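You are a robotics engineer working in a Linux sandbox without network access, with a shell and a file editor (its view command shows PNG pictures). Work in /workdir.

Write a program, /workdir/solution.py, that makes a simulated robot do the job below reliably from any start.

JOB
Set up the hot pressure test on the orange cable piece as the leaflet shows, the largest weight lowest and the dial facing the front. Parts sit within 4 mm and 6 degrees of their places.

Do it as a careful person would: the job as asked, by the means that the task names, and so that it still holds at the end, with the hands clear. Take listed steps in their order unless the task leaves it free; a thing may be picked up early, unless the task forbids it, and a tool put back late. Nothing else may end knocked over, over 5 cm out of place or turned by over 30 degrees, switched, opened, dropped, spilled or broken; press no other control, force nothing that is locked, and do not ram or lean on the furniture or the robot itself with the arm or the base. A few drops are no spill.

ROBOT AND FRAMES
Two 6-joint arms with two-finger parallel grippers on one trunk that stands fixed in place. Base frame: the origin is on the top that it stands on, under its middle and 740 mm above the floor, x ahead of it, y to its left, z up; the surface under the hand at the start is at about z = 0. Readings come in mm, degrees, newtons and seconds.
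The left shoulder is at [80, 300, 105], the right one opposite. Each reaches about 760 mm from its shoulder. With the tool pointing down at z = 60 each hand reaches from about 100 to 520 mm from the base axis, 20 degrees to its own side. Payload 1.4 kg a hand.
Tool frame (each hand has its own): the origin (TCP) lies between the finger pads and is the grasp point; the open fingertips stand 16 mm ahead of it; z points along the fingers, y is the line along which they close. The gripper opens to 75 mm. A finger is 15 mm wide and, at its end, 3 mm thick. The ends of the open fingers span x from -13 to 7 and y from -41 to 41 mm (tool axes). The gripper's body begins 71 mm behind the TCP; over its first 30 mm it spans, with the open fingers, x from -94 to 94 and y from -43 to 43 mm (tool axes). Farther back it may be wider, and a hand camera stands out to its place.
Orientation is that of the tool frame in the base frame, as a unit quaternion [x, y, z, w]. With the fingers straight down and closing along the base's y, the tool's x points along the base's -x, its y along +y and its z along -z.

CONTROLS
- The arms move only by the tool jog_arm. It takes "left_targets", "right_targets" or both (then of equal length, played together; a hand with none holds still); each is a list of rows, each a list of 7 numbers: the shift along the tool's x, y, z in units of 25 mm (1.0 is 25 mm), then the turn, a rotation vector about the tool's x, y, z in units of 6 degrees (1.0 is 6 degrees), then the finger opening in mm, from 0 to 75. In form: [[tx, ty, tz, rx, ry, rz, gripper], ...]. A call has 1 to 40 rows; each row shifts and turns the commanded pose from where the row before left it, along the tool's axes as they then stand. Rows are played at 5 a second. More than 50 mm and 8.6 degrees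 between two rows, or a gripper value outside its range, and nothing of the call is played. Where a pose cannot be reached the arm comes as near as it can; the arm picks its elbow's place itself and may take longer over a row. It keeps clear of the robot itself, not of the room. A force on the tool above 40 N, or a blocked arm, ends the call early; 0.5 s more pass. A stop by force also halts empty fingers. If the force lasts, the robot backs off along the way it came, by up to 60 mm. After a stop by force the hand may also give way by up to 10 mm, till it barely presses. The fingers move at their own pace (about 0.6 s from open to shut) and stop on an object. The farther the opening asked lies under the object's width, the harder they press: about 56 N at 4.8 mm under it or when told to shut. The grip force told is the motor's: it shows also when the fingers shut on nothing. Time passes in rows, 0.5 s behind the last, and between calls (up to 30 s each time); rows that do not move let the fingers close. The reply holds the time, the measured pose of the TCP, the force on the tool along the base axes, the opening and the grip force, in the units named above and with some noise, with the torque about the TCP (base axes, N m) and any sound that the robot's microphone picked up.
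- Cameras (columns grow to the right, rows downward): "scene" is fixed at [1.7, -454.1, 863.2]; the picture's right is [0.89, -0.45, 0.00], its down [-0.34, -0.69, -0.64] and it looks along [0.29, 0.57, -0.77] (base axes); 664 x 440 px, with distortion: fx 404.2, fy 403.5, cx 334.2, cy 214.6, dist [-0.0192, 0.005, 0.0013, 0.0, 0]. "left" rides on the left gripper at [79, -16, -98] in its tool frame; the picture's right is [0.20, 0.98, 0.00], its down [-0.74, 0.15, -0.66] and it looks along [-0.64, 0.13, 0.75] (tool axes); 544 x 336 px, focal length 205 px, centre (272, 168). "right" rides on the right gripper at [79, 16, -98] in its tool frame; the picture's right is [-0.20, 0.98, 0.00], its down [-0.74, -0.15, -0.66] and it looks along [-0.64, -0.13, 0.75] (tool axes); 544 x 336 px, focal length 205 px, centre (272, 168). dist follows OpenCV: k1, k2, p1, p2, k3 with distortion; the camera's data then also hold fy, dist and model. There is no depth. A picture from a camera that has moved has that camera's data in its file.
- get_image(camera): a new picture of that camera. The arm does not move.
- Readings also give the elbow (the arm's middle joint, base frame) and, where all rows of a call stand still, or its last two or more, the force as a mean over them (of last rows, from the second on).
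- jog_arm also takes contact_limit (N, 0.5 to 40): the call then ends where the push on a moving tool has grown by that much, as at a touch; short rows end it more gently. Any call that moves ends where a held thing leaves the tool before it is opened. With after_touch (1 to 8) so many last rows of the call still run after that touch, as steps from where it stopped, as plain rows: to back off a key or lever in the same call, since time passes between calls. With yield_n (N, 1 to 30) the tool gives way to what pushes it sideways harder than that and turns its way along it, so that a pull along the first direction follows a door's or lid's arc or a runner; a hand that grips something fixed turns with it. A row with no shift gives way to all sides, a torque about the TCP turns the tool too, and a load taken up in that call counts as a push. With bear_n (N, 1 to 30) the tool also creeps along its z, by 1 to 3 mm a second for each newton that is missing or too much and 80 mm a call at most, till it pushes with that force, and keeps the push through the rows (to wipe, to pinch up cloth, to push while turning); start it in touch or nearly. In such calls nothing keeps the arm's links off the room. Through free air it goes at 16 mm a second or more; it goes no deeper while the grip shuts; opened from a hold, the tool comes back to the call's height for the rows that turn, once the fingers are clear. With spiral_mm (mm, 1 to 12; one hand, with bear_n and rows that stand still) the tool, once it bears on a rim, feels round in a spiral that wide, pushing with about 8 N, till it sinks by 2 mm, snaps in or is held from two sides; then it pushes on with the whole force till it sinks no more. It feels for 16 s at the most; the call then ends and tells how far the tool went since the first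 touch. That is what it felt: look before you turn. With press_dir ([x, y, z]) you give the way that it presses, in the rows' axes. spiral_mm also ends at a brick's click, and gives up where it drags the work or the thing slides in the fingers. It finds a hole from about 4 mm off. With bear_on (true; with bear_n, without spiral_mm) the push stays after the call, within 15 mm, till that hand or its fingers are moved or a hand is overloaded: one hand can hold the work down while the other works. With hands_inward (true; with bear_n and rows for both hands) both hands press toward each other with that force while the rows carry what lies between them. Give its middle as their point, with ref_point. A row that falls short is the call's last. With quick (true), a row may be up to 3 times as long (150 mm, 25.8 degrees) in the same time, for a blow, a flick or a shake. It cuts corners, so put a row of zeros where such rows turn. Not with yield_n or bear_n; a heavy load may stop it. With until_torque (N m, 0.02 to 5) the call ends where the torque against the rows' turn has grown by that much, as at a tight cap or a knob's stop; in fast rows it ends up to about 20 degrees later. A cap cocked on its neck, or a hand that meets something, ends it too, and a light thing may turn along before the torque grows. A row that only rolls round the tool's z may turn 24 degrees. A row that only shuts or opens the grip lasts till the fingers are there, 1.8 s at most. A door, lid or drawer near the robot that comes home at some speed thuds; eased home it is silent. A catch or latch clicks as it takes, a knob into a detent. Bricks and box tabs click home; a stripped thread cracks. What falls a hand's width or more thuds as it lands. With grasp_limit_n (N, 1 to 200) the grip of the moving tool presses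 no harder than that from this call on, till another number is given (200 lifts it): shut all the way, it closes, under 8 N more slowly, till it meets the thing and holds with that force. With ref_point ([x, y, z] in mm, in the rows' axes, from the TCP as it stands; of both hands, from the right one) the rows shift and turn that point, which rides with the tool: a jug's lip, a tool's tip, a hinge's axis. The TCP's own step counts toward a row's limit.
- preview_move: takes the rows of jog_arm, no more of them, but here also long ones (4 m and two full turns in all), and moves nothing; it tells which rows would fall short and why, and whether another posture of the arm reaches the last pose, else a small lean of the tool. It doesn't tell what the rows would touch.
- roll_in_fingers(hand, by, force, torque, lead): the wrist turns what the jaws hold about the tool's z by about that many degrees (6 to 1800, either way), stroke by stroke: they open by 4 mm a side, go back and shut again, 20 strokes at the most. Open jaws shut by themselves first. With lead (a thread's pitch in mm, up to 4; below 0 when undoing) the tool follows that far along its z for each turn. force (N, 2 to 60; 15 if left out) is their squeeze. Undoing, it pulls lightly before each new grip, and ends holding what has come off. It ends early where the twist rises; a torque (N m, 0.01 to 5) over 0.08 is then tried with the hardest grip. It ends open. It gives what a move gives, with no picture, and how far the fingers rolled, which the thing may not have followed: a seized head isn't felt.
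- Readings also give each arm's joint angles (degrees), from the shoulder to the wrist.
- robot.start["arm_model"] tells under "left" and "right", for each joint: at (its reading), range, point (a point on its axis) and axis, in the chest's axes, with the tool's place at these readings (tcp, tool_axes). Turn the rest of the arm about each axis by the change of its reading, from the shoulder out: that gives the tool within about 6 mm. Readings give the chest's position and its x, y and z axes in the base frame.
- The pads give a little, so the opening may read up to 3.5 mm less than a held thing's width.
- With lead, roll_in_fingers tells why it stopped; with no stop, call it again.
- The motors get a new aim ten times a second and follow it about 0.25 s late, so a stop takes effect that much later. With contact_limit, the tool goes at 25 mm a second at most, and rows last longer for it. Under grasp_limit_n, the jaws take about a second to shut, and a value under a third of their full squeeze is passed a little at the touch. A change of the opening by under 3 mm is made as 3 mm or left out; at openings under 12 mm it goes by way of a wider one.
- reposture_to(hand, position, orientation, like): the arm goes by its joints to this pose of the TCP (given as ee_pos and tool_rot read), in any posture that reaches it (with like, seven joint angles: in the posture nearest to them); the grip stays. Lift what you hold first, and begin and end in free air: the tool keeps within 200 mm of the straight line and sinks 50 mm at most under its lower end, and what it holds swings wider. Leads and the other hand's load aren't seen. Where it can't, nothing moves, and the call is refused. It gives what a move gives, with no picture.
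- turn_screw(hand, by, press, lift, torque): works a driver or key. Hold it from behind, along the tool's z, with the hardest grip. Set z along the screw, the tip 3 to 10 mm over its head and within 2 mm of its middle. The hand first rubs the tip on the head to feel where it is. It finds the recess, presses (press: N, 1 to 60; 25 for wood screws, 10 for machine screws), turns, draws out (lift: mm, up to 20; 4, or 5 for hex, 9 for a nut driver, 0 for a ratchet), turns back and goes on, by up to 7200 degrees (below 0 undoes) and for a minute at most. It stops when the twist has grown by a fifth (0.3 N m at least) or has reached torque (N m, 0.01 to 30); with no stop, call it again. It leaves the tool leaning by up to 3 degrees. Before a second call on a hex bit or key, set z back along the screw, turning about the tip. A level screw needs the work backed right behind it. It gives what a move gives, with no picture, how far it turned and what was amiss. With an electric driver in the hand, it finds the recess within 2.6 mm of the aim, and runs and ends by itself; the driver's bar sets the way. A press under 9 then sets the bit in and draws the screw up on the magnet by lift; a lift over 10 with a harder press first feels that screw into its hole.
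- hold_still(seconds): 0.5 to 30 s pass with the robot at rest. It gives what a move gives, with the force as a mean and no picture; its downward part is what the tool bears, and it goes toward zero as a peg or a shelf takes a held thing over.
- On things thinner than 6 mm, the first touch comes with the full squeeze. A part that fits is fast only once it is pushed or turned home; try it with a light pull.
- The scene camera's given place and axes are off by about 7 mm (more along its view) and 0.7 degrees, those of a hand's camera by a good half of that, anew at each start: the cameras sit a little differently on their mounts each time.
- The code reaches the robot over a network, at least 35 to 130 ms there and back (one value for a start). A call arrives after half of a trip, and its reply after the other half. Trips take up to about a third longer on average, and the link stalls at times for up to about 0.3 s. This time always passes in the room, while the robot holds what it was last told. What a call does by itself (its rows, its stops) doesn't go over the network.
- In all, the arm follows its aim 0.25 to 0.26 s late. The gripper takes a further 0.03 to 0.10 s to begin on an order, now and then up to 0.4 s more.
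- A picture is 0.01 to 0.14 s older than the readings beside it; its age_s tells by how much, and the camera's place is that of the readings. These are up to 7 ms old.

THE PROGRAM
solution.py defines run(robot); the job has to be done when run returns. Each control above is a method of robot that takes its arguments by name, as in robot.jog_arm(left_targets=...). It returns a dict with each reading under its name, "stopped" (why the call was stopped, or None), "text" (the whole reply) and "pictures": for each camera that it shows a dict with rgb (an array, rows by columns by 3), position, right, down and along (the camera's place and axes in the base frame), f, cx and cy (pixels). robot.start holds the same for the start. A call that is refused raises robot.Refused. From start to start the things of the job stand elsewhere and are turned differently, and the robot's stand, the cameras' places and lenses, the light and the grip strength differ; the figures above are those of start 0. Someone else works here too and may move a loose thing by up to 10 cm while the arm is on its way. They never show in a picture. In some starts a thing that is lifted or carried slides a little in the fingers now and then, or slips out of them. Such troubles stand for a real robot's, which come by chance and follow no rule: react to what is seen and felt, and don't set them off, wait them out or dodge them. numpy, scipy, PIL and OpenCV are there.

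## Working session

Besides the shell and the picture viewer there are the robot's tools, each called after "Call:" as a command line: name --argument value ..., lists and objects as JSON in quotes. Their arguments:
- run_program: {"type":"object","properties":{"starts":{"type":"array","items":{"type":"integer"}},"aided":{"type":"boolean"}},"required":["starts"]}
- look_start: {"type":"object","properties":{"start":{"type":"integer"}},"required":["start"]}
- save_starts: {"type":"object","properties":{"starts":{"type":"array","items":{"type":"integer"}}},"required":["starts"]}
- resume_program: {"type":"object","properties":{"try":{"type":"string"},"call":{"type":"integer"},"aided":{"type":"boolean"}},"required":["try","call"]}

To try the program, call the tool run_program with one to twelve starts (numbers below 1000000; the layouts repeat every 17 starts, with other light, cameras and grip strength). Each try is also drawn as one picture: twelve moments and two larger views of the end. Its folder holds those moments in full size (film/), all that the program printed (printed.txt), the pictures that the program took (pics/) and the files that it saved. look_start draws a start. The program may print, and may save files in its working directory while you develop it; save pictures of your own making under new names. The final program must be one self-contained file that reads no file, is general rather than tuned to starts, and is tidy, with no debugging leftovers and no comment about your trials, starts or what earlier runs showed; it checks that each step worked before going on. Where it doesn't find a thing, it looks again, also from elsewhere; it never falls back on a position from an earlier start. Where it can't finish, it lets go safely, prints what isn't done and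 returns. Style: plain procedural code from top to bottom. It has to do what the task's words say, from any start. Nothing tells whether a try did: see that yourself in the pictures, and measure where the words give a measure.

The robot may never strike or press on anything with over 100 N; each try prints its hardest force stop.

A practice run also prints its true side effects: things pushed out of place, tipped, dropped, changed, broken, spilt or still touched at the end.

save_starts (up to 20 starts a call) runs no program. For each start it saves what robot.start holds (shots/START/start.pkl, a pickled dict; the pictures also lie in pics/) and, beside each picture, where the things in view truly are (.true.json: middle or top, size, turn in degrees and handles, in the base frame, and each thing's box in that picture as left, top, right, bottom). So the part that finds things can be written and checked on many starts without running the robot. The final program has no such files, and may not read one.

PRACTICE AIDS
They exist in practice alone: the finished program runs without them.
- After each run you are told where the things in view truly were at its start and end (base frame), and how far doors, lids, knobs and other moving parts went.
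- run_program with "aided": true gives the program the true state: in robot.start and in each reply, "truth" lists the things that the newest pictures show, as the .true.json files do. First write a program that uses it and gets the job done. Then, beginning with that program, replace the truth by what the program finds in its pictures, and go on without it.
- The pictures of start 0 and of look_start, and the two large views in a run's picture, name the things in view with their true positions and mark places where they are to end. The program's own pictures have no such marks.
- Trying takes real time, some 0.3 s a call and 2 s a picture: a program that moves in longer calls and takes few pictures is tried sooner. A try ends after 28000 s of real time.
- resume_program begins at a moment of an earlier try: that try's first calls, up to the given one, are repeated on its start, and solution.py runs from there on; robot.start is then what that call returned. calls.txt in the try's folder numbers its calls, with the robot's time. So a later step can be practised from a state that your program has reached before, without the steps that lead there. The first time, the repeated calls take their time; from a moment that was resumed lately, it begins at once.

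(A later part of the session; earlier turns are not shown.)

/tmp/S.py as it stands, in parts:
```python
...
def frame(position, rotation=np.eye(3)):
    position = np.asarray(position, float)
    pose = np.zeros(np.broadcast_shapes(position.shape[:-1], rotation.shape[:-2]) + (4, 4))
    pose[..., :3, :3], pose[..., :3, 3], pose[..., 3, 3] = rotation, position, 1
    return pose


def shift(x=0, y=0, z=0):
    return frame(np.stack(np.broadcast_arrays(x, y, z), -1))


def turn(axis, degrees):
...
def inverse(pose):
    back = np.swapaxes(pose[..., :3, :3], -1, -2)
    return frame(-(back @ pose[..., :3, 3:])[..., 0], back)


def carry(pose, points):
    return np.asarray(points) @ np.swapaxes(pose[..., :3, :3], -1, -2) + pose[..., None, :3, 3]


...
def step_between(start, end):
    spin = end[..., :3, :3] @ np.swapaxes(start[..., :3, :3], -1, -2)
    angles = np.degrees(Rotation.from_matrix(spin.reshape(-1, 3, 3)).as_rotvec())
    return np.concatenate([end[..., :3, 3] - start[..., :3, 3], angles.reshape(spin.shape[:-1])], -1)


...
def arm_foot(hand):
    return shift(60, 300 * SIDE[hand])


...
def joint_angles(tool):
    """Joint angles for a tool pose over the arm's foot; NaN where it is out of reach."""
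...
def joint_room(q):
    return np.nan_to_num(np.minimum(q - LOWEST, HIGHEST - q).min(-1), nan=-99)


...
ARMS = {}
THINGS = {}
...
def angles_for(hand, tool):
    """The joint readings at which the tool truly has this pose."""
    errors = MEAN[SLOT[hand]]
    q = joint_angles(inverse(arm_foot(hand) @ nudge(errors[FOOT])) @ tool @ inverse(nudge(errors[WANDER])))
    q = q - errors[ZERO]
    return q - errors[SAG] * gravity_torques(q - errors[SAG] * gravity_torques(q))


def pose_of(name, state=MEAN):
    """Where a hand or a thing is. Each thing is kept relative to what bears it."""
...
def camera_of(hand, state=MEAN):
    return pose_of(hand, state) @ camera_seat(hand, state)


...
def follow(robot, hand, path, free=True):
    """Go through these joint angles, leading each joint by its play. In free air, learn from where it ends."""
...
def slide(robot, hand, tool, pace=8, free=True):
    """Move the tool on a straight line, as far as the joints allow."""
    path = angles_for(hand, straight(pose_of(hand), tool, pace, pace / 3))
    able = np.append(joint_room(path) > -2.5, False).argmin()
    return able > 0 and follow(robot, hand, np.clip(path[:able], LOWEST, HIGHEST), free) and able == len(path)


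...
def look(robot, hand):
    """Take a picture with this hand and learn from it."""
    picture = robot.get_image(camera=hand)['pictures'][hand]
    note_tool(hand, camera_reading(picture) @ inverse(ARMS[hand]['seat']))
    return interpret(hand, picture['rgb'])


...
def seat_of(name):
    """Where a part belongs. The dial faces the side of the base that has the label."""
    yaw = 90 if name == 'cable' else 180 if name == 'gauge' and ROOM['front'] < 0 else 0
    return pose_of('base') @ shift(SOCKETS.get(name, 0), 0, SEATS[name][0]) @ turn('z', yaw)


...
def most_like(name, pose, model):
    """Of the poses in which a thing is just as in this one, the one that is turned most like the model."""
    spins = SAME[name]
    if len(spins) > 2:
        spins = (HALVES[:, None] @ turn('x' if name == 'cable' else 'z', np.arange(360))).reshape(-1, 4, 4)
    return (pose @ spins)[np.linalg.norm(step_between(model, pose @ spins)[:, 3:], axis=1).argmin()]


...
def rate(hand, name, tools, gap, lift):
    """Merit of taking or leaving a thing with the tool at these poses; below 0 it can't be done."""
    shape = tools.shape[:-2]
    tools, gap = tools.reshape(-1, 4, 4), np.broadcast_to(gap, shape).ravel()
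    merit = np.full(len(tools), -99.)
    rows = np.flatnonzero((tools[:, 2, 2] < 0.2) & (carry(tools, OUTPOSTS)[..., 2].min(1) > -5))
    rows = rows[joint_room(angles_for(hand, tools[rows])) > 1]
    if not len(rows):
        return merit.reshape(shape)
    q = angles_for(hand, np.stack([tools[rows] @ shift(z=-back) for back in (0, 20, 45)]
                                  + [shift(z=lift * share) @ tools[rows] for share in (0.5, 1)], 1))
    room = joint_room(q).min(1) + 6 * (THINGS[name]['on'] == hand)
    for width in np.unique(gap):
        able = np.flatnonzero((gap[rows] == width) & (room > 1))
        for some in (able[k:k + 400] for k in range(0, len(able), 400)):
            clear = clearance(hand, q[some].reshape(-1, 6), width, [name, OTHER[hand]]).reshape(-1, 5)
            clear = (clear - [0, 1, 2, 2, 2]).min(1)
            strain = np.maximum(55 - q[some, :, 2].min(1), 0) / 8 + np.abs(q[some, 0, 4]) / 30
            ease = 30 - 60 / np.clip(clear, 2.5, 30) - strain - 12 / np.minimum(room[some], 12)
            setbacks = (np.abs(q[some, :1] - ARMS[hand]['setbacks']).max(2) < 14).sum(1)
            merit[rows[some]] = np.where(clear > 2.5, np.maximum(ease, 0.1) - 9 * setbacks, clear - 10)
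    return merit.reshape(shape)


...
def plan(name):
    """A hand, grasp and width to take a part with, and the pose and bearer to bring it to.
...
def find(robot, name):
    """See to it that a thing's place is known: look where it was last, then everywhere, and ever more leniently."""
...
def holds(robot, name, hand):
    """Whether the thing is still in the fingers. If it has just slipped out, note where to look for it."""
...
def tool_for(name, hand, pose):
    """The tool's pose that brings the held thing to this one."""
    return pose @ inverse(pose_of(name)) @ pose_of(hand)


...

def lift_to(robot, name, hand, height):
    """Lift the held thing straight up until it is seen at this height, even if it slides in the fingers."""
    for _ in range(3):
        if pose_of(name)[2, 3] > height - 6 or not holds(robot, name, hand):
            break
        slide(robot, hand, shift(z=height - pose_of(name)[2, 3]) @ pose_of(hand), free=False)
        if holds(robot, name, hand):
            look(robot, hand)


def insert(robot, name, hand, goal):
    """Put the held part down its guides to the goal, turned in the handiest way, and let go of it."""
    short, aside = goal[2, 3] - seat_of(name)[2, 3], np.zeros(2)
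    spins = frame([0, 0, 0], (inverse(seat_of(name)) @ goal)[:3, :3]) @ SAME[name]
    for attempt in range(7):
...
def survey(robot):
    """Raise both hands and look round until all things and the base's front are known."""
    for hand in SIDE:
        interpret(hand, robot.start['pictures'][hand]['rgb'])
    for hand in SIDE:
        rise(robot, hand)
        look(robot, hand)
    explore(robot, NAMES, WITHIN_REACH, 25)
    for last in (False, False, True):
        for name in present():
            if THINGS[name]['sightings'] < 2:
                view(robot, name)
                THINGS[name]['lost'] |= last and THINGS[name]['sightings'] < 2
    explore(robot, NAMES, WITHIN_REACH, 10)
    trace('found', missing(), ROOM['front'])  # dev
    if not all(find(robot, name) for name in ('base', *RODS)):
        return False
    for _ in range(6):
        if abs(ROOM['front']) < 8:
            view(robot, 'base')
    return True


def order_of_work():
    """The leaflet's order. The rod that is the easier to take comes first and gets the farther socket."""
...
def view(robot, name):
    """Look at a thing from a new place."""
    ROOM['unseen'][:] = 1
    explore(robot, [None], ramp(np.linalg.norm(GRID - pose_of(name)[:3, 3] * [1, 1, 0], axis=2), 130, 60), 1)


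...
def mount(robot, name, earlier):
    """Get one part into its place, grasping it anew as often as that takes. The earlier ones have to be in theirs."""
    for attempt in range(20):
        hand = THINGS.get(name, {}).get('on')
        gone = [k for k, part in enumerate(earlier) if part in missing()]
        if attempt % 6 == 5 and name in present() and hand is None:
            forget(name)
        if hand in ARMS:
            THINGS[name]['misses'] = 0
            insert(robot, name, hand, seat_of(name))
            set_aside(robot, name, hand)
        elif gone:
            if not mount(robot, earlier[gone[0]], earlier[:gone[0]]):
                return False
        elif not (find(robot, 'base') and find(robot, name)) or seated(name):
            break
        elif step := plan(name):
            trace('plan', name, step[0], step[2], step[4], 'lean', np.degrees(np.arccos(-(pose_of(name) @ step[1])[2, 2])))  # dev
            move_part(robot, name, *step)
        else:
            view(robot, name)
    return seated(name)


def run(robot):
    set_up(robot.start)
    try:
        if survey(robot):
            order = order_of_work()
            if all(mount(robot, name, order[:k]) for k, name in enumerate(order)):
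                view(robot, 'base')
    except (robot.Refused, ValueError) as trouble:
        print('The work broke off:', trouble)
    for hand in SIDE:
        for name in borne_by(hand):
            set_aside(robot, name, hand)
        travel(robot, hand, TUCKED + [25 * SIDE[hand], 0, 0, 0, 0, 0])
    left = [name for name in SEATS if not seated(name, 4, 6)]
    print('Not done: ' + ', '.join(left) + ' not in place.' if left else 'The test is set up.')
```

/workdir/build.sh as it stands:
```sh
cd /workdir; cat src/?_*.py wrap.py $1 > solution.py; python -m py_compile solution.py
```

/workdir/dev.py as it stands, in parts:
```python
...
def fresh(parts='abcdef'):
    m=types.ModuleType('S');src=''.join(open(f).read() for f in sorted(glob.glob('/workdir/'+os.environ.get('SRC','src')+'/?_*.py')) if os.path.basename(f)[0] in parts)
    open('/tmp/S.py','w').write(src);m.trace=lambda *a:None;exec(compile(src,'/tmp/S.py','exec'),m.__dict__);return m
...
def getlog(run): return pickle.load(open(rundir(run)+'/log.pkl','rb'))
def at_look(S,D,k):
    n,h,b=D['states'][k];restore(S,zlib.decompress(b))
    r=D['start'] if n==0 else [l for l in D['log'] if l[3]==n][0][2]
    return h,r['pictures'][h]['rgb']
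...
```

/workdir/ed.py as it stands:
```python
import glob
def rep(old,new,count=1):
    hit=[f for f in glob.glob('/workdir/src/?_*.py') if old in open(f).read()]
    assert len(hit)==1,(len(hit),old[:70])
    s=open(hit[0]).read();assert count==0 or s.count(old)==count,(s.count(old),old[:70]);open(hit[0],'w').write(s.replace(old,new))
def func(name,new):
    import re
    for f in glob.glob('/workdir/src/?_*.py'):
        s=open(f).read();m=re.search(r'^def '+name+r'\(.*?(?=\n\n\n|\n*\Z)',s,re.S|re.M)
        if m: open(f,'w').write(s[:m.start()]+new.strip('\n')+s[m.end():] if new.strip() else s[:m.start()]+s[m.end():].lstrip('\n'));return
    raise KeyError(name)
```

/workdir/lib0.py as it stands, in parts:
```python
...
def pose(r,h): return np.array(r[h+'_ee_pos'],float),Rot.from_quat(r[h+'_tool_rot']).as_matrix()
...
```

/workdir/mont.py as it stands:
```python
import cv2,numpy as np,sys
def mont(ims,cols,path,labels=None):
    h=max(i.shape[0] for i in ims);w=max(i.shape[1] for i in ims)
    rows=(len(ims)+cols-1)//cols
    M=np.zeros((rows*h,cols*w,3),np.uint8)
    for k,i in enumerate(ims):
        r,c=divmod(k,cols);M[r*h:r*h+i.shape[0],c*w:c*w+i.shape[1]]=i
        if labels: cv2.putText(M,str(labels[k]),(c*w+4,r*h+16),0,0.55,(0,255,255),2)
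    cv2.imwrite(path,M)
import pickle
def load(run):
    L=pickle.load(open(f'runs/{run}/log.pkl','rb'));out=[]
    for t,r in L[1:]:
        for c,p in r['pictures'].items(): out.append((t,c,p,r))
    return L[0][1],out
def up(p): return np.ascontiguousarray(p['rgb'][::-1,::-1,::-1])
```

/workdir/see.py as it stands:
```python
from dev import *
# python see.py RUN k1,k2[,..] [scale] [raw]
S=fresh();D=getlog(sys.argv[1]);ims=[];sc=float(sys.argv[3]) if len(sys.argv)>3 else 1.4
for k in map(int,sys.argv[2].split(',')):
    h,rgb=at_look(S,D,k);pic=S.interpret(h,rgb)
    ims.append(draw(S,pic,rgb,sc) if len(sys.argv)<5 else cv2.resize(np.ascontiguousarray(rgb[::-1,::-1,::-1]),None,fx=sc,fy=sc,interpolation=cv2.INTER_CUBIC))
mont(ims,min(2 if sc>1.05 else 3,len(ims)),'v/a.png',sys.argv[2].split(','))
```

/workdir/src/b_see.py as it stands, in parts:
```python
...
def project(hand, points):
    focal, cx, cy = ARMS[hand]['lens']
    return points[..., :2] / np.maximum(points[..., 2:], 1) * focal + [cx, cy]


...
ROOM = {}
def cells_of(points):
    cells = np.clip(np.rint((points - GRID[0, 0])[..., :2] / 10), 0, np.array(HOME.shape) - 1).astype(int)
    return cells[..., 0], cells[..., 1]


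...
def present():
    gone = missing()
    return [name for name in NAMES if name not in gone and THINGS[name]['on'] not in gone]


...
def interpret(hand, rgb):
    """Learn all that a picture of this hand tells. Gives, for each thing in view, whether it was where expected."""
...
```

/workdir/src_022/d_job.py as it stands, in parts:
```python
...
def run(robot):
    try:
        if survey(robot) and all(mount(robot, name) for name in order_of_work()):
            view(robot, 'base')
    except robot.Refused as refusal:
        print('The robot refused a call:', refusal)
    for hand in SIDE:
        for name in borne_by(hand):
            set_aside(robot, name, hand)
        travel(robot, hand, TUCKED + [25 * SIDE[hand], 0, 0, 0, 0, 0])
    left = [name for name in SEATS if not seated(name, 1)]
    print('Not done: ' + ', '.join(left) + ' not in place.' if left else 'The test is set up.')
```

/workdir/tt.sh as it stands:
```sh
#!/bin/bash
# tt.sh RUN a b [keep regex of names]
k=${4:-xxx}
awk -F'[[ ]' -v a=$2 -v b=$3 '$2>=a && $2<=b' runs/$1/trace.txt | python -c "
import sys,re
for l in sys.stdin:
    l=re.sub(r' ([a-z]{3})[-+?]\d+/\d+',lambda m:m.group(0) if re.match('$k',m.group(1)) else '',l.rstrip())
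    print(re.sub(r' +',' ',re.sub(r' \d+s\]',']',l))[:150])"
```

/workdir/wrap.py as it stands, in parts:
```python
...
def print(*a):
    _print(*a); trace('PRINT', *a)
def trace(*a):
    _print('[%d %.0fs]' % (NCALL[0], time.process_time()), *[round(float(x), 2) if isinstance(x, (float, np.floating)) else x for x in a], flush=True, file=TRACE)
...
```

```bash
cd /workdir && sed -n 40,70p dev.py; export OMP_NUM_THREADS=1; cat > t34.py <<'EOF'
from dev import *
S=fresh();D=getlog('026_start124');h,rgb=at_look(S,D,56)
for n,k,r,c in D['log']:
    if 193<=c<=199: print(c,n,len(k.get('right_targets',[])),np.round(r['right_ee_pos']),np.round(r['right_wrist_force'],1),r['right_finger_gap'],r['stopped'])
sp=S.ROOM['space']
print('   ',*['%4d'%y for y in range(-20,-561,-30)])
for x in range(600,380,-20):
    print(x,*['%4d'%sp[S.cells_of(np.array([x,y,0.]))] for y in range(-20,-561,-30)])
L=S.shift(537,-282,0)@S.turn('z',-98)
print(S.carry(L,[[-210,-96,0],[210,-96,0],[-210,96,0],[210,96,0]]))
EOF
python t34.py; python see.py 026_start124 57,58 1.2
```

```text
def getlog(run): return pickle.load(open(rundir(run)+'/log.pkl','rb'))
def at_look(S,D,k):
    n,h,b=D['states'][k];restore(S,zlib.decompress(b))
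    r=D['start'] if n==0 else [l for l in D['log'] if l[3]==n][0][2]
    return h,r['pictures'][h]['rgb']
def truth_of(s):
    T={}
    for f in glob.glob(f'/workdir/shots/{s}/pics/*.true.json'):
        for t in json.load(open(f))['things']: T[(t['name'],tuple(t['centre']))]=t
    return list(T.values())Traceback (most recent call last):
  File "/workdir/t34.py", line 4, in <module>
    if 193<=c<=199: print(c,n,len(k.get('right_targets',[])),np.round(r['right_ee_pos']),np.round(r['right_wrist_force'],1),r['right_finger_gap'],r['stopped'])
                                                                      ~^^^^^^^^^^^^^^^^
KeyError: 'right_ee_pos'
```

```bash
cd /workdir && export OMP_NUM_THREADS=1; sed -i "s/if 193<=c<=199:/if 192<=c<=199 and n=='jog_arm':/" t34.py; python t34.py
```

```text
192 jog_arm 5 [  55. -756.   59.] [-0.1  1.4 -4. ] 8.9 None
194 jog_arm 0 [  55. -756.   59.] [-0.1  0.9 -3.8] 8.9 None
195 jog_arm 40 [ 364. -364.  202.] [ 0.9  0.2 -2.9] 0.0 stopped in row 32 (right hand): the held thing left the tool; the commanded pose is now the measured one
196 jog_arm 4 [ 364. -364.  202.] [0.5 0.3 0.6] 0.0 None
197 jog_arm 6 [ 353. -366.  234.] [-1.6  1.1 -1.2] 0.0 None
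198 jog_arm 4 [ 353. -366.  233.] [ 0.   0.7 -0.6] 74.9 None
     -20  -50  -80 -110 -140 -170 -200 -230 -260 -290 -320 -350 -380 -410 -440 -470 -500 -530 -560
600   50   20  -20  -50  -72  -98 -126 -140 -143 -150 -151 -158 -160 -164 -143 -116  -92  -67  -42
580   50   20  -20  -50  -80 -108 -120 -120 -123 -130 -131 -139 -140 -145 -134 -107  -80  -56  -31
560   50   20  -20  -50  -80  -94 -100 -100 -104 -110 -111 -120 -120 -126 -125  -98  -72  -44  -22
540   50   20  -20  -50  -70  -76  -80  -80  -85  -90  -92 -100 -100 -107 -110  -89  -63  -36  -10
520   50   20  -20  -50  -50  -58  -60  -60  -67  -70  -72  -80  -80  -89  -90  -78  -53  -28   10
500   50   20  -20  -30  -30  -40  -40  -40  -50  -50  -53  -60  -60  -70  -70  -64  -42  -20   14
480   51   22  -10  -10  -10  -20  -20  -20  -30  -30  -36  -40  -41  -50  -50  -50  -28  -10   22
460   58   36   20   20   14   10   10   10  -10  -10  -20  -20  -22  -30  -30  -30  -20   14   36
440   70   50   40   40   31   30   30   22   20   20   10   10  -10  -10  -10  -10  -10   22   50
420   84   67   60   60   51   50   50   41   40   36   30   30   20   20   20   20   20   36   58
400  100   85   80   80   70   70   70   60   60   53   50   50   40   40   40   40   40   50   70
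[[ 471.16  -60.68    0.  ]
 [ 412.71 -476.6     0.  ]
 [ 661.29  -87.4     0.  ]
 [ 602.84 -503.32    0.  ]]
```

View /workdir/v/a.png

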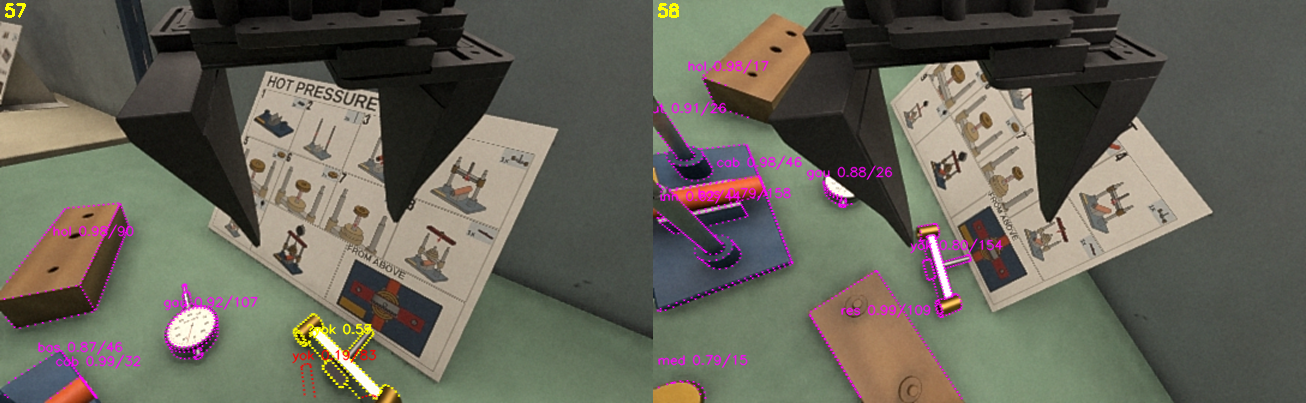

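```bash
cd /workdir && export OMP_NUM_THREADS=1; cat > t35.py <<'EOF'
from dev import *
S=fresh();D=getlog('026_start124');ims=[]
for k in (1,57,58,59):
    h,rgb=at_look(S,D,k);pic=S.interpret(h,rgb)
    im=np.ascontiguousarray(rgb[...,::-1])
    for (x,y,a),col in (((537,-282,-98),(0,0,255)),((558,-282,-93),(255,0,0))):
        L=S.shift(x,y,0)@S.turn('z',a)
        P=S.carry(S.inverse(S.camera_of(h))@L,np.linspace([-210,-96,0],[210,-96,0],40))
        for u in S.project(h,P[P[:,2]>20]): cv2.circle(im,tuple(u.round().astype(int)),1,col,-1)
    ims.append(im[::-1,::-1])
cv2.imwrite('v/a.png',np.vstack([np.hstack(ims[:2]),np.hstack(ims[2:])]))
EOF
python t35.py
```

```text
(no output)
```

View /workdir/v/a.png

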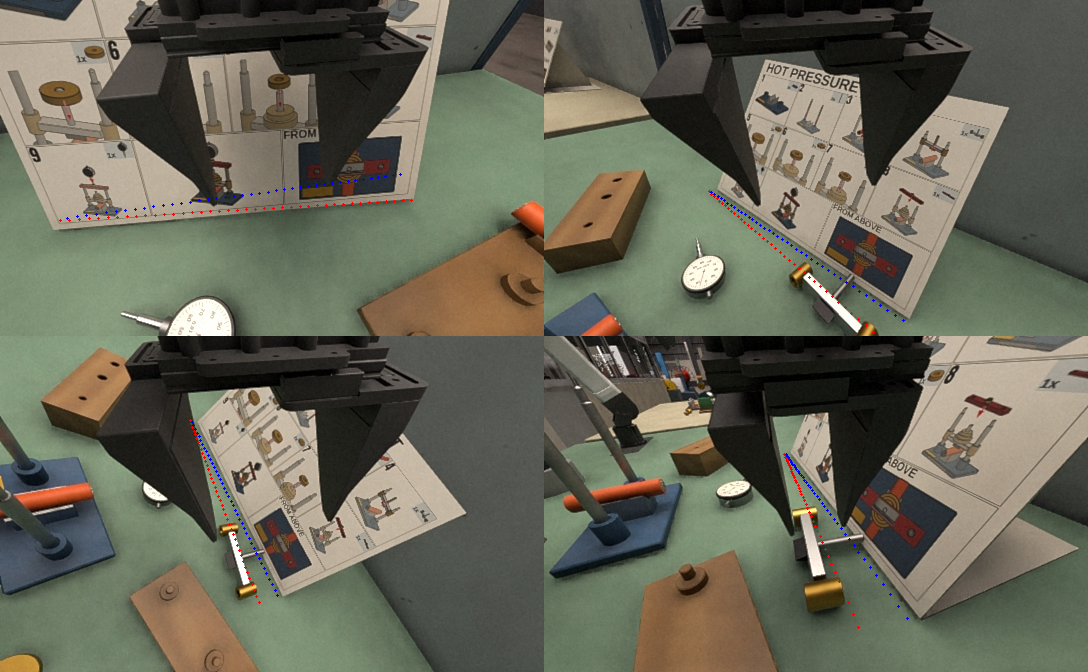

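```bash
cd /workdir && export OMP_NUM_THREADS=1; ./tt.sh 026_start123 54 70 'hol|out'; cat > t34.py <<'EOF'
from dev import *
D=getlog(sys.argv[1]);a,b=int(sys.argv[2]),int(sys.argv[3]);h=sys.argv[4]
for n,k,r,c in D['log']:
    if a<=c<=b and n=='jog_arm': print(c,len(k.get(h+'_targets',[])),np.round(r[h+'_ee_pos'],1),np.round(r[h+'_wrist_force'],1),r[h+'_finger_gap'],np.round(r[h+'_joint angles']),r['stopped'])
EOF
python t34.py 026_start123 60 70 right; python see.py 026_start123 20,21,22,23 1
```

```text
[54] look 18 r hol+99/122 out+84/51
[54] seated? inner rod [ 3.5 1.6 -0.9 0.7 -1.6 -0.1]
[54] seated? inner rod [ 3.5 1.6 -0.9 0.7 -1.6 -0.1]
[54] direct outer rod 77 97.55
[54] plan outer rod right 12 base lean 60.41
[57] look 19 r hol+98/129 out+83/107
[57] pick outer rod off [-0.8 -0.8 -0.1 -0. 0.1 -0.1] to go [ 60.3 -20. -43.3 -1.1 1.1 0.1]
[62] look 20 r hol+98/200 out+90/117
[62] pick outer rod off [-0.8 -0.6 -0.2 -0. 0.3 -0.1] to go [-0.5 -0.7 1.2 -0.3 0.5 -0. ]
[63] gap 11.0 12
[65] look 21 r hol+98/127 out+90/73
[66] look 22 r hol+98/132 out+87/73
[67] look 23 r hol+98/133 out+88/71
[67] insert outer rod merit 25.6 [0. 0.]
[69] look 24 r out+89/88
[69] over [-4.5 -2.2 7.6 -1.4 2.3 -0.7]
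60 2 [ 700.  -140.9   83.3] [-1.9 -0.4  0.1] 32.0 [ 20.  59.   0.  43.  25. 119.  22.] None
61 3 [ 699.1 -142.    76.6] [6.  2.8 0.2] 32.0 [ 20.  58.   0.  45.  24. 119.  21.] None
63 4 [ 698.1 -141.4   75.6] [-2.9 -1.1  0.6] 11.0 [ 20.  59.   0.  44.  24. 119.  21.] None
64 8 [ 695.  -142.3  111.8] [ 5.   2.2 -1.4] 11.0 [ 20.  66.   0.  21.  43. 119.  21.] None
68 27 [533.2  -8.9 121.9] [ 3.9  1.4 -1. ] 11.0 [ 24.  31.   0.  80.  19.  59. -18.] None
70 3 [533.7  -9.1 114.4] [-0.1  0.6 -1.2] 11.0 [ 24.  31.   0.  83.  15.  58. -18.] None
```

```bash
cd /workdir && grep -E 'plan|PRINT|found|via' runs/026_start111/trace.txt | cut -c1-130
```

```text
[15 9s] found [] 41.46
[15 13s] plan inner rod left 12 base lean 20.33
[42 18s] PRINT The inner rod did not go in.
[61 23s] plan inner rod left 12 base lean 21.69
[90 30s] plan inner rod left 12 base lean 21.43
[122 36s] plan inner rod left 12 base lean 22.01
[154 42s] plan outer rod left 12 base lean 19.71
[182 49s] plan cable right 22 base lean 45.94
[210 58s] plan cable left 22 base lean 44.81
[239 65s] plan cable left 22 base lean 44.54
[265 74s] plan cable left 22 base lean 44.71
[295 82s] plan cable left 22 base lean 45.09
[323 90s] plan cable left 22 base lean 44.9
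[355 98s] plan cable left 22 base lean 45.0
[384 106s] plan cable left 22 base lean 44.85
[411 115s] plan cable left 22 base lean 44.7
[442 122s] plan cable left 22 base lean 44.63
[473 128s] plan cable left 22 base lean 45.11
[501 136s] plan yoke left 10 base lean 29.79
[536 143s] plan large weight right 52 base lean 33.36
[564 149s] plan medium weight right 42 base lean 17.1
[603 158s] plan small weight right 32 base lean 13.86
[613 159s] PRINT The right arm stopped: stopped in row 5 (right hand): the held thing left the tool; the commanded pose is now the
[614 159s] PRINT The small weight slipped out of the fingers.
[617 161s] plan small weight right 32 base lean 14.99
[642 167s] plan bridge right 17 base lean 26.55
[676 179s] plan gauge left 53 base lean 24.51
[692 193s] plan gauge left 53 base lean 25.21
[731 207s] plan gauge right 20 base lean 39.58
[755 215s] PRINT The test is set up.
```

```bash
cd /workdir && ./tt.sh 026_start111 42 125 'inn|bas' | grep -vE 'lag|pick|direct|gap' | head -60;  ./tt.sh 026_start111 200 300 'cab|bas' | grep -E 'seated|down|over|watch'
```

```text
[42] look 15 l bas+95/169 inn+94/79
[42] down [ 0.9 -2.1 13.8 -1.7 -1.2 -0. ] [ 1. -0.9 8.7]
[42] PRINT The inner rod did not go in.
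[44] look 16 l bas+95/114 inn+96/112
[44] insert inner rod merit 27.0 [-1.3 -0.5]
[46] look 17 l bas+96/112 inn+96/113
[46] over [-1.7 -1. 27.6 -0.6 -0.4 -0.1]
[48] look 18 l bas+93/146 inn+95/112
[48] over [-0.5 -0.4 7.9 0.3 0.2 -0.1]
[57] look 19 l bas+92/198 inn+94/64
[57] down [ 3.1 -5. -0.5 -1.4 -1. 0.1] [ 0.8 -1.1 4.3]
[61] look 20 l bas+90/118 inn+96/120
[61] seated? inner rod [ 3. -4.1 -2.4 -1.4 -0.7 0.1]
[61] plan inner rod left 12 base lean 21.69
[64] look 21 l bas+93/126 inn+96/118
[68] look 22 l bas+90/216 inn+83/165
[71] look 23 l bas+92/131 inn+96/118
[71] insert inner rod merit 26.99 [0. 0.]
[73] look 24 l bas+90/116 inn+97/118
[73] over [ 0. 1.5 17.7 1.1 0.6 0.1]
[77] look 25 l bas+95/138 inn+96/118
[77] over [-0.4 0.7 7.9 0.4 0.1 0. ]
[86] look 26 l bas+92/197 inn+95/72
[86] down [ 2.7 -2.9 1.4 -0.9 -0.9 0.2] [-0.1 -0.3 2.6]
[90] look 27 l bas+91/120 inn+96/118
[90] seated? inner rod [ 2.7 -3.6 -2.4 -1.1 -0.6 0.2]
[90] plan inner rod left 12 base lean 21.43
[93] look 28 l bas+91/136 inn+94/118
[97] look 29 l bas+91/212 inn+74/166
[102] look 30 l bas+96/132 inn+96/121
[102] insert inner rod merit 26.98 [0. 0.]
[104] look 31 l bas+89/123 inn+96/122
[104] over [-2.5 4.4 18.5 1.8 0.9 0.1]
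[109] look 32 l bas+94/128 inn+95/119
[109] over [-0.3 -0.3 8.8 0.2 0.1 0. ]
[118] look 33 l bas+95/195 inn+96/69
[118] down [ 3.2 -4.2 -1.7 -1.4 -1.2 0.1] [-1.3 0.8 0.4]
[122] look 34 l bas+93/118 inn+96/120
[122] seated? inner rod [ 3.4 -4.6 -2.1 -1.6 -0.9 0.1]
[122] plan inner rod left 12 base lean 22.01
[125] look 35 l bas+91/128 inn+96/118
[202] down [ 0.4 -0.8 -0.6 0.4 -0.2 -0.2] [-0.6 -4.3 1.1]
[207] watch [ 39.6 -102.8 199.1] [ 0.2 0.6 -0.8]
[209] watch [ 88.9 -37. 234.1] [-0.3 0.1 -1. ]
[210] seated? cable [-1.8 -0. -0.7 0.5 0.2 -0.1]
[222] over [-0.7 2.7 21.3 0.7 0.6 -0.1]
[227] over [0.2 1.7 8.7 0.4 0.5 0.4]
[231] down [-0.3 -0.3 0.2 -0.2 0.2 0.1] [ 0.1 -0.7 -0.8]
[236] watch [101.5 -86.5 167.5] [-0.1 -0.2 -1. ]
[238] watch [-203.7 -97.9 267.6] [-0.1 0.3 -0.9]
[239] seated? cable [-2.3 0. -0.6 -0.2 0.4 0. ]
[252] over [ 0.4 1.5 21.1 0.8 0.4 0.2]
[254] over [-0.1 1.1 9.9 0.2 0.1 -0.1]
[257] down [ 0.2 0.7 -0.7 -0.4 0.1 0.5] [-0.2 2. 0.2]
[262] watch [148.9 -61.7 236.9] [-0.1 -0.4 -0.9]
[264] watch [ 144.1 -107.6 263. ] [-0.2 0.6 -0.8]
[265] seated? cable [-2. 0.3 -0.8 -0.4 0.3 -0. ]
[279] over [ 0.3 2. 21.7 0.5 0.5 0.1]
[281] over [0.1 1.1 8.8 0.1 0.3 0.1]
[287] down [-1. 0.2 -0.6 -0.3 -0.1 0.2] [-0.4 0.9 -0.1]
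[292] watch [149.3 -41.3 230.4] [-0.1 -0.3 -1. ]
[294] watch [ -34.9 -131.7 294.2] [ 0.2 0.1 -1. ]
[295] seated? cable [-2.8 0.3 -0.9 -0.3 -0. -0. ]
```

```bash
cd /workdir && ls runs/026_start111; for d in runs/02[456]_*; do echo -n "${d#runs/}: "; awk '/plan cable/{on=1; h=$5} /plan yoke/{on=0} on&&/ down /{gsub(/[][]/," "); d=$4","$5} on&&/seated\? cable/{gsub(/[][]/," "); s=$5","$6; if(s!=p) printf "%s %s>%s | ", substr(h,1,1), d, s; p=s} END{print ""}' $d/trace.txt; done | cut -c1-230
```

```text
calls.txt
film
film.png
log.pkl
pics
printed.txt
solution.py
trace.txt
024_start100: l 0.8,0.2>-1.9,0.4 | l 0.1,0.4>-1.4,0.4 | 
024_start101: r 1.3,-0.1>-0.5,-0.4 | 
024_start102: r 2.9,0.3>2.2,0.2 | r 1.4,0.3>2.,0.1 | r 1.9,0.8>1.,0.3 | 
024_start103: r 0.3,-0.4>-1.1,0.1 | 
024_start92: r -0.1,0.1>-2.4,0.1 | l 0.1,0.5>-1.5,0.6 | 
024_start93: r 0.6,-0.4>-0.2,-0.1 | 
024_start94: r 5.4,-2.2>3.5,-0.3 | r -0.7,-0.>-0.6,0.1 | 
024_start95: l 5.9,-3.1>4.3,0.1 | l -0.2,-0.6>0.1,0.1 | 
024_start96: r 0.3,0.8>1.5,-0.2 | 
024_start97: r 1.1,0.9>0.9,-0. | 
024_start98: r 0.7,-0.2>-1.5,-0.3 | 
024_start99: r -1.7,-0.2>-3.9,0.1 | l -0.2,0.4>-1.3,0.2 | 
025_start104: r 1.6,-0.1>1.5,0.3 | 
025_start105: r -0.2,-0.6>-1.8,-0.4 | l 1.4,-1.3>-0.2,-0.2 | 
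025_start106: r 0.1,0.6>0.2,-0. | 
025_start107: r -0.5,0.3>0.7,-0.1 | 
025_start108: r 0.3,-0.7>-0.6,0. | 
025_start109: r 0.3,0.4>-1.8,-0.1 | l 0.5,-0.7>-1.9,0.1 | l 0.5,0.2>-1.7,0.4 | l 1.6,0.3>-0.6,0.2 | 
025_start110: r 0.7,-0.6>-1.,-0.3 | 
025_start111: r 1.4,-0.>0.4,0.2 | 
025_start112: l 2.3,-1.7>-1.6,0.3 | 
025_start113: r -0.4,-0.1>-0.1,-0.2 | 
025_start114: r 0.1,0.6>-1.1,0.2 | 
025_start115: r 0.8,-0.4>-1.5,-0. | 
026_start111: r 0.4,-0.8>-1.8,-0. | l -0.3,-0.3>-2.3,0. | l 0.2,0.7>-2.,0.3 | l -1.,0.2>-2.8,0.3 | l -0.5,-0.4>-2.2,0.1 | l -0.5,-0.2>-2.4,-0. | l 0.4,-0.9>-1.7,0.1 | l 0.3,0.1>-2.1,0.3 | l 0.2,-0.2>-2.3,0.3 | l 0.3,-0.8>-2.4,0.2 
026_start116: r 0.7,-0.8>-1.5,-0.2 | 
026_start117: l 1.3,0.1>1.6,0.2 | l -0.4,0.4>-2.1,0.3 | l 0.2,0.8>-1.8,0.2 | l 0.8,0.3>-1.4,0.3 | 
026_start118: r -0.5,0.2>0.1,0. | 
026_start119: r 0.8,-0.6>-0.,-0. | 
026_start120: r 1.1,0.7>-1.1,-0. | 
026_start121: r -1.6,0.7>-1.9,0.2 | r -0.8,-0.2>-1.1,-0.1 | 
026_start122: r -0.4,0.6>-2.5,-0.2 | l 0.6,0.>-0.2,0.1 | 
026_start123: r 0.1,0.5>0.5,0.2 | 
026_start124: r 0.4,0.1>0.3,-0.1 | 
026_start125: r 1.2,-0.8>-1.5,-0.2 | 
026_start126: r 0.1,0.3>-2.2,0.2 | l -0.,0.3>-1.9,0.3 | l -0.,0.3>-1.5,0.4 | 
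```

```bash
cd /workdir && export OMP_NUM_THREADS=1; cp -r src src_026; cat > e.py <<'EOF'
from ed import *
func('seated', '''
def seated(name, slack=0):
    """Whether a part was seen in its place; a slack of 1 allows the job's full tolerance.

    Guides leave less play than the camera's error, and a part that has missed them is far off."""
    if name not in present() or THINGS[name]['on'] != 'base':
        return False
    off = step_between(most_like(name, seat_of(name), pose_of(name)), pose_of(name))
    trace('seated?', name, off)  # dev
    return (np.hypot(*off[:2]) < (2 + 2 * slack if name == 'cable' else 7) and off[2] < 4.5
            and np.hypot(*off[3:5]) < 6 and abs(off[5]) < 3 + 3 * slack)
''')
rep("and find(robot, name)) or seated(name):","and find(robot, name)) or seated(name, attempt / 20):")
rep("""            view(robot, name)
    return seated(name)
""","""            view(robot, name)
    return seated(name, 1)
""")
rep("if not seated(name, 4, 6)]","if not seated(name, 1)]")
func('lift_to', '''
def lift_to(robot, name, hand, height):
    """Lift the held thing straight up until it is seen at this height, even if it slides in the fingers.

    Where the arm's reach ends short of that, the thing is leant back for the last bit."""
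    for most in (0, 5, 10):
        if pose_of(name)[2, 3] > height - 6 or not holds(robot, name, hand):
            break
        poses = leant_back(hand, shift(z=height - pose_of(name)[2, 3]) @ pose_of(name), most)
        tools = tool_for(name, hand, poses)
        slide(robot, hand, tools[np.argmax(joint_room(angles_for(hand, tools)) > 0)], free=False)
        if holds(robot, name, hand):
            look(robot, hand)
''')
func('rise', '''
def leant_back(hand, pose, most):
    """A pose with its top leant toward this arm's foot, degree by degree."""
    swing = turn('z', ARMS[hand]['q'][0])
    return frame(pose[:3, 3], (swing @ turn('y', -np.arange(most + 1)) @ inverse(swing) @ pose)[:, :3, :3])


def rise(robot, hand):
    """Lift a hand straight up from its first pose, leaning it no more than its wrist needs."""
    start, path = ARMS[hand]['reading'], []
    for up in np.arange(8, 232 - start[2, 3], 8):
        options = joint_angles(inverse(arm_foot(hand)) @ leant_back(hand, shift(z=up) @ start, 44))
        path.append(options[np.argmax(joint_room(options) > 1.5)])
    follow(robot, hand, path)
''')
EOF
python e.py; cat > t36.py <<'EOF'
from dev import *
S=fresh();D=getlog('026_start123');h,rgb=at_look(S,D,21);S.interpret(h,rgb)
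n='outer rod';print(S.pose_of(n)[:3,3])
for H in (58,70):
  P=S.leant_back(h,S.shift(z=H-S.pose_of(n)[2,3])@S.pose_of(n),10)
  print(S.angles_for(h,S.tool_for(n,h,P))[:,2])
EOF
python t36.py
```

```text
[ 695.37 -134.19   44.4 ]
[  nan 21.69 31.36 37.38 42.15 46.23 49.84 53.12 56.14 58.94 61.57]
[  nan   nan 22.75 31.87 37.77 42.48 46.52 50.11 53.36 56.36 59.16]
```

```bash
cd /workdir && export OMP_NUM_THREADS=1; cat resume.py | head -30; cat x1.py
```

```text
# python resume.py RUN k snippet.py : solution.py that restores the state at look k and runs exp(robot)
from dev import *
import base64
D=getlog(sys.argv[1]);k=int(sys.argv[2]);n,h,b=D['states'][k]
src=''.join(open(f).read() for f in sorted(glob.glob('src/?_*.py')))+open('wrap.py').read()
src+=f'''
import base64, zlib
def _run(robot):
    d = pickle.loads(zlib.decompress(base64.b64decode({base64.b64encode(b)!r})))
    MEAN[:] = d['MEAN']; COVARIANCE[:] = d['COVARIANCE']; ARMS.update(d['ARMS']); THINGS.update(d['THINGS']); SOCKETS.update(d.get('SOCKETS', {{}}))
    ROOM.update({{a: (b.astype(float) if isinstance(b, np.ndarray) else b) for a, b in d['ROOM'].items()}})
    for a in ARMS.values(): a.setdefault('setbacks', np.zeros((0, 6)))
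    interpret({h!r}, robot.start['pictures'][{h!r}]['rgb'])
    exp(robot)
'''+open(sys.argv[3]).read()
open('solution.py','w').write(src);print('resume at call',n)
def exp(robot):
    print(mount(robot, 'outer rod', ['inner rod']))
```

```bash
cd /workdir && export OMP_NUM_THREADS=1; python resume.py 026_start123 18 x1.py
```

```text
resume at call 54
```

Call:
resume_program --try "026_start123" --call 54

```text
start 123: the program ran to its end; ended at 175 s after 40 calls; force stops 0; side effects: none; picture: runs/027_start123/film.png
truly, at the start (base frame, mm): guide rod middle [695.0, -137.0, 83.0], turned -166.0 degrees; guide rod middle [647.0, -149.0, 83.0], turned -166.0 degrees; cable test piece middle [133.0, -101.0, 31.0], turned -103.0 degrees; load yoke middle [77.0, 81.0, 37.0], turned 171.0 degrees; large ring weight middle [247.0, 19.0, 6.0], turned -155.0 degrees; medium ring weight middle [342.0, 58.0, 5.0], turned 139.0 degrees; small ring weight middle [146.0, 135.0, 4.0], turned -174.0 degrees; gauge bridge middle [621.0, 105.0, 11.0], turned -73.0 degrees; dent gauge middle [418.0, -156.0, 10.0], turned -59.0 degrees; leaflet middle [366.0, -373.0, 133.0], turned -176.0 degrees; plywood yoke rest middle [219.0, -121.0, 17.0], turned 167.0 degrees; pressure rig base middle [480.0, 0.0, 22.0], turned 180.0 degrees; drilled plywood holder middle [637.0, -151.0, 24.0], turned -166.0 degrees
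truly, at the end (base frame, mm): guide rod middle [535.0, 0.0, 91.0], turned -106.0 degrees; guide rod middle [425.0, 0.0, 91.0], turned -150.0 degrees; cable test piece middle [133.0, -101.0, 31.0], turned -103.0 degrees; load yoke middle [77.0, 81.0, 37.0], turned 171.0 degrees; large ring weight middle [247.0, 19.0, 6.0], turned -155.0 degrees; medium ring weight middle [342.0, 58.0, 5.0], turned 139.0 degrees; small ring weight middle [146.0, 135.0, 4.0], turned -174.0 degrees; gauge bridge middle [621.0, 105.0, 11.0], turned -73.0 degrees; dent gauge middle [418.0, -156.0, 10.0], turned -59.0 degrees; pressure rig base middle [480.0, 0.0, 22.0], turned -180.0 degrees; drilled plywood holder middle [625.0, -154.0, 24.0], turned -165.0 degrees; plywood yoke rest middle [219.0, -121.0, 17.0], turned 167.0 degrees; leaflet middle [366.0, -373.0, 133.0], turned -176.0 degrees
True
```

```bash
cd /workdir && export OMP_NUM_THREADS=1; bash build.sh; ./tt.sh 027_start123 0 22 'hol|out'; python t34.py 027_start123 6 20 right
```

```text
[0] look 0 r hol+99/122 out+89/51
[0] direct outer rod 77 97.6
[0] plan outer rod right 12 base lean 60.42
[3] look 1 r hol+98/129 out+90/107
[3] pick outer rod off [-0.9 -0.8 -0.1 -0. 0.1 -0.1] to go [ 59.6 -20.4 -43.8 -1.1 1.3 0.1]
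[9] look 2 r hol+98/198 out+93/118
[9] pick outer rod off [-1. -0.8 -0.1 -0. 0.3 -0.2] to go [-0.3 -0.5 0.1 0. 0.4 -0.1]
[10] gap 11.0 12
[12] strayed holder [18. 0. 0.] 67.81 -65.84 0.87
[12] look 3 r hol+87/124 out+93/63
[14] strayed holder [-18. 0. 0.] 88.93 -49.25 0.99
[14] look 4 r hol+99/131 out+86/73
[16] strayed outer rod [0. 0. 0.] 49.14 34.57 0.89
[16] look 5 r hol?99/131 out+89/79
[16] insert outer rod merit 24.09 [0. 0.]
[18] look 6 r hol+99/61 out+87/81
[18] over [-3. -4.2 5.2 -1.1 2. -0.3]
6 2 [ 699.  -141.4   81.5] [-0.3 -0.3  0.5] 32.0 [ 20.  58.   0.  44.  24. 119.  21.] None
7 2 [ 699.2 -141.7   79.7] [-2.3 -1.2 -0.1] 32.0 [ 20.  59.   0.  44.  24. 119.  21.] None
8 2 [ 698.4 -142.2   76.6] [1.1 0.  0.4] 32.0 [ 20.  59.   0.  44.  24. 119.  21.] None
10 4 [ 698.2 -142.3   75.6] [-2.6 -0.5  0.1] 11.0 [ 20.  59.   0.  44.  24. 119.  21.] None
11 8 [ 695.  -144.   104.2] [ 4.2  1.  -1. ] 11.0 [ 20.  67.   0.  19.  44. 119.  21.] None
13 4 [ 694.6 -143.2  113.6] [-0.4 -0.1 -2.5] 11.0 [ 20.  67.   0.  18.  45. 118.  21.] None
15 3 [ 693.9 -142.6  120.8] [-6.8 -2.4 -3.9] 11.0 [ 20.  60.   0.  30.  38. 118.  21.] None
17 24 [532.3 -11.6 115. ] [ 1.8  0.4 -2.2] 11.0 [27. 26.  0. 92.  6. 73. -7.] None
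19 2 [533.3 -10.  112.8] [2.1 0.5 0.9] 11.0 [27. 26.  0. 93.  4. 73. -7.] None
20 2 [534.  -10.1 112.2] [ 5.2  1.3 -0.3] 11.0 [27. 26.  0. 94.  3. 73. -7.] None
```

```bash
cd /workdir && export OMP_NUM_THREADS=1; cat > e.py <<'EOF'
from ed import *
rep("strain = np.maximum(55 - q[some, :, 2].min(1), 0) / 8 + np.abs(q[some, 0, 4]) / 30","strain = np.interp(q[some, :, 2].min(1), [14, 38, 55], [16, 2, 0]) + np.abs(q[some, 0, 4]) / 30")
EOF
python e.py; cat > t36.py <<'EOF'
from dev import *
for run in sorted(glob.glob('runs/02[2456]*')):
  st=int(run.split('start')[1])
  if st%17!=4: continue
  D=getlog(run[5:]);txt=open(run+'/trace.txt').read().split('\n')
  for j,l in enumerate(txt):
    if ' plan ' in l and 'rod' in l:
      k=int([m for m in txt[:j] if ' look ' in m][-1].split('look ')[1].split()[0]);name=l.split('plan ')[1][:9]
      out=[]
      for src in ('src_026','src'):
        os.environ['SRC']=src;S=fresh();h,rgb=at_look(S,D,k);S.interpret(h,rgb)
        if not S.SOCKETS: S.order_of_work()
        hand,g,w,goal,on=S.plan(name);T=S.pose_of(name)@g
        out.append((hand[0],on,round(np.degrees(np.arccos(-T[2,2]))),round(g[2,3]),S.angles_for(hand,S.shift(z=np.array([0,52]))@T)[:,2].round()))
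      print(st,name,*out)
EOF
python t36.py
```

```text
89 inner rod ('r', 'base', 50, 75, array([64., 51.])) ('r', 'base', 50, 75, array([64., 51.]))
89 outer rod ('r', 'base', 60, 100, array([54., 38.])) ('r', 'base', 60, 100, array([54., 38.]))
106 inner rod ('r', 'base', 50, 75, array([63., 50.])) ('r', 'base', 50, 75, array([63., 50.]))
106 outer rod ('r', 'base', 70, 100, array([57., 45.])) ('r', 'base', 70, 100, array([57., 45.]))
123 inner rod ('r', 'base', 50, 75, array([63., 50.])) ('r', 'base', 50, 75, array([63., 50.]))
123 outer rod ('r', 'base', 60, 78, array([44., 20.])) ('r', 'base', 70, 100, array([59., 48.]))
```

```bash
cd /workdir && bash build.sh
```

```text
(no output)
```

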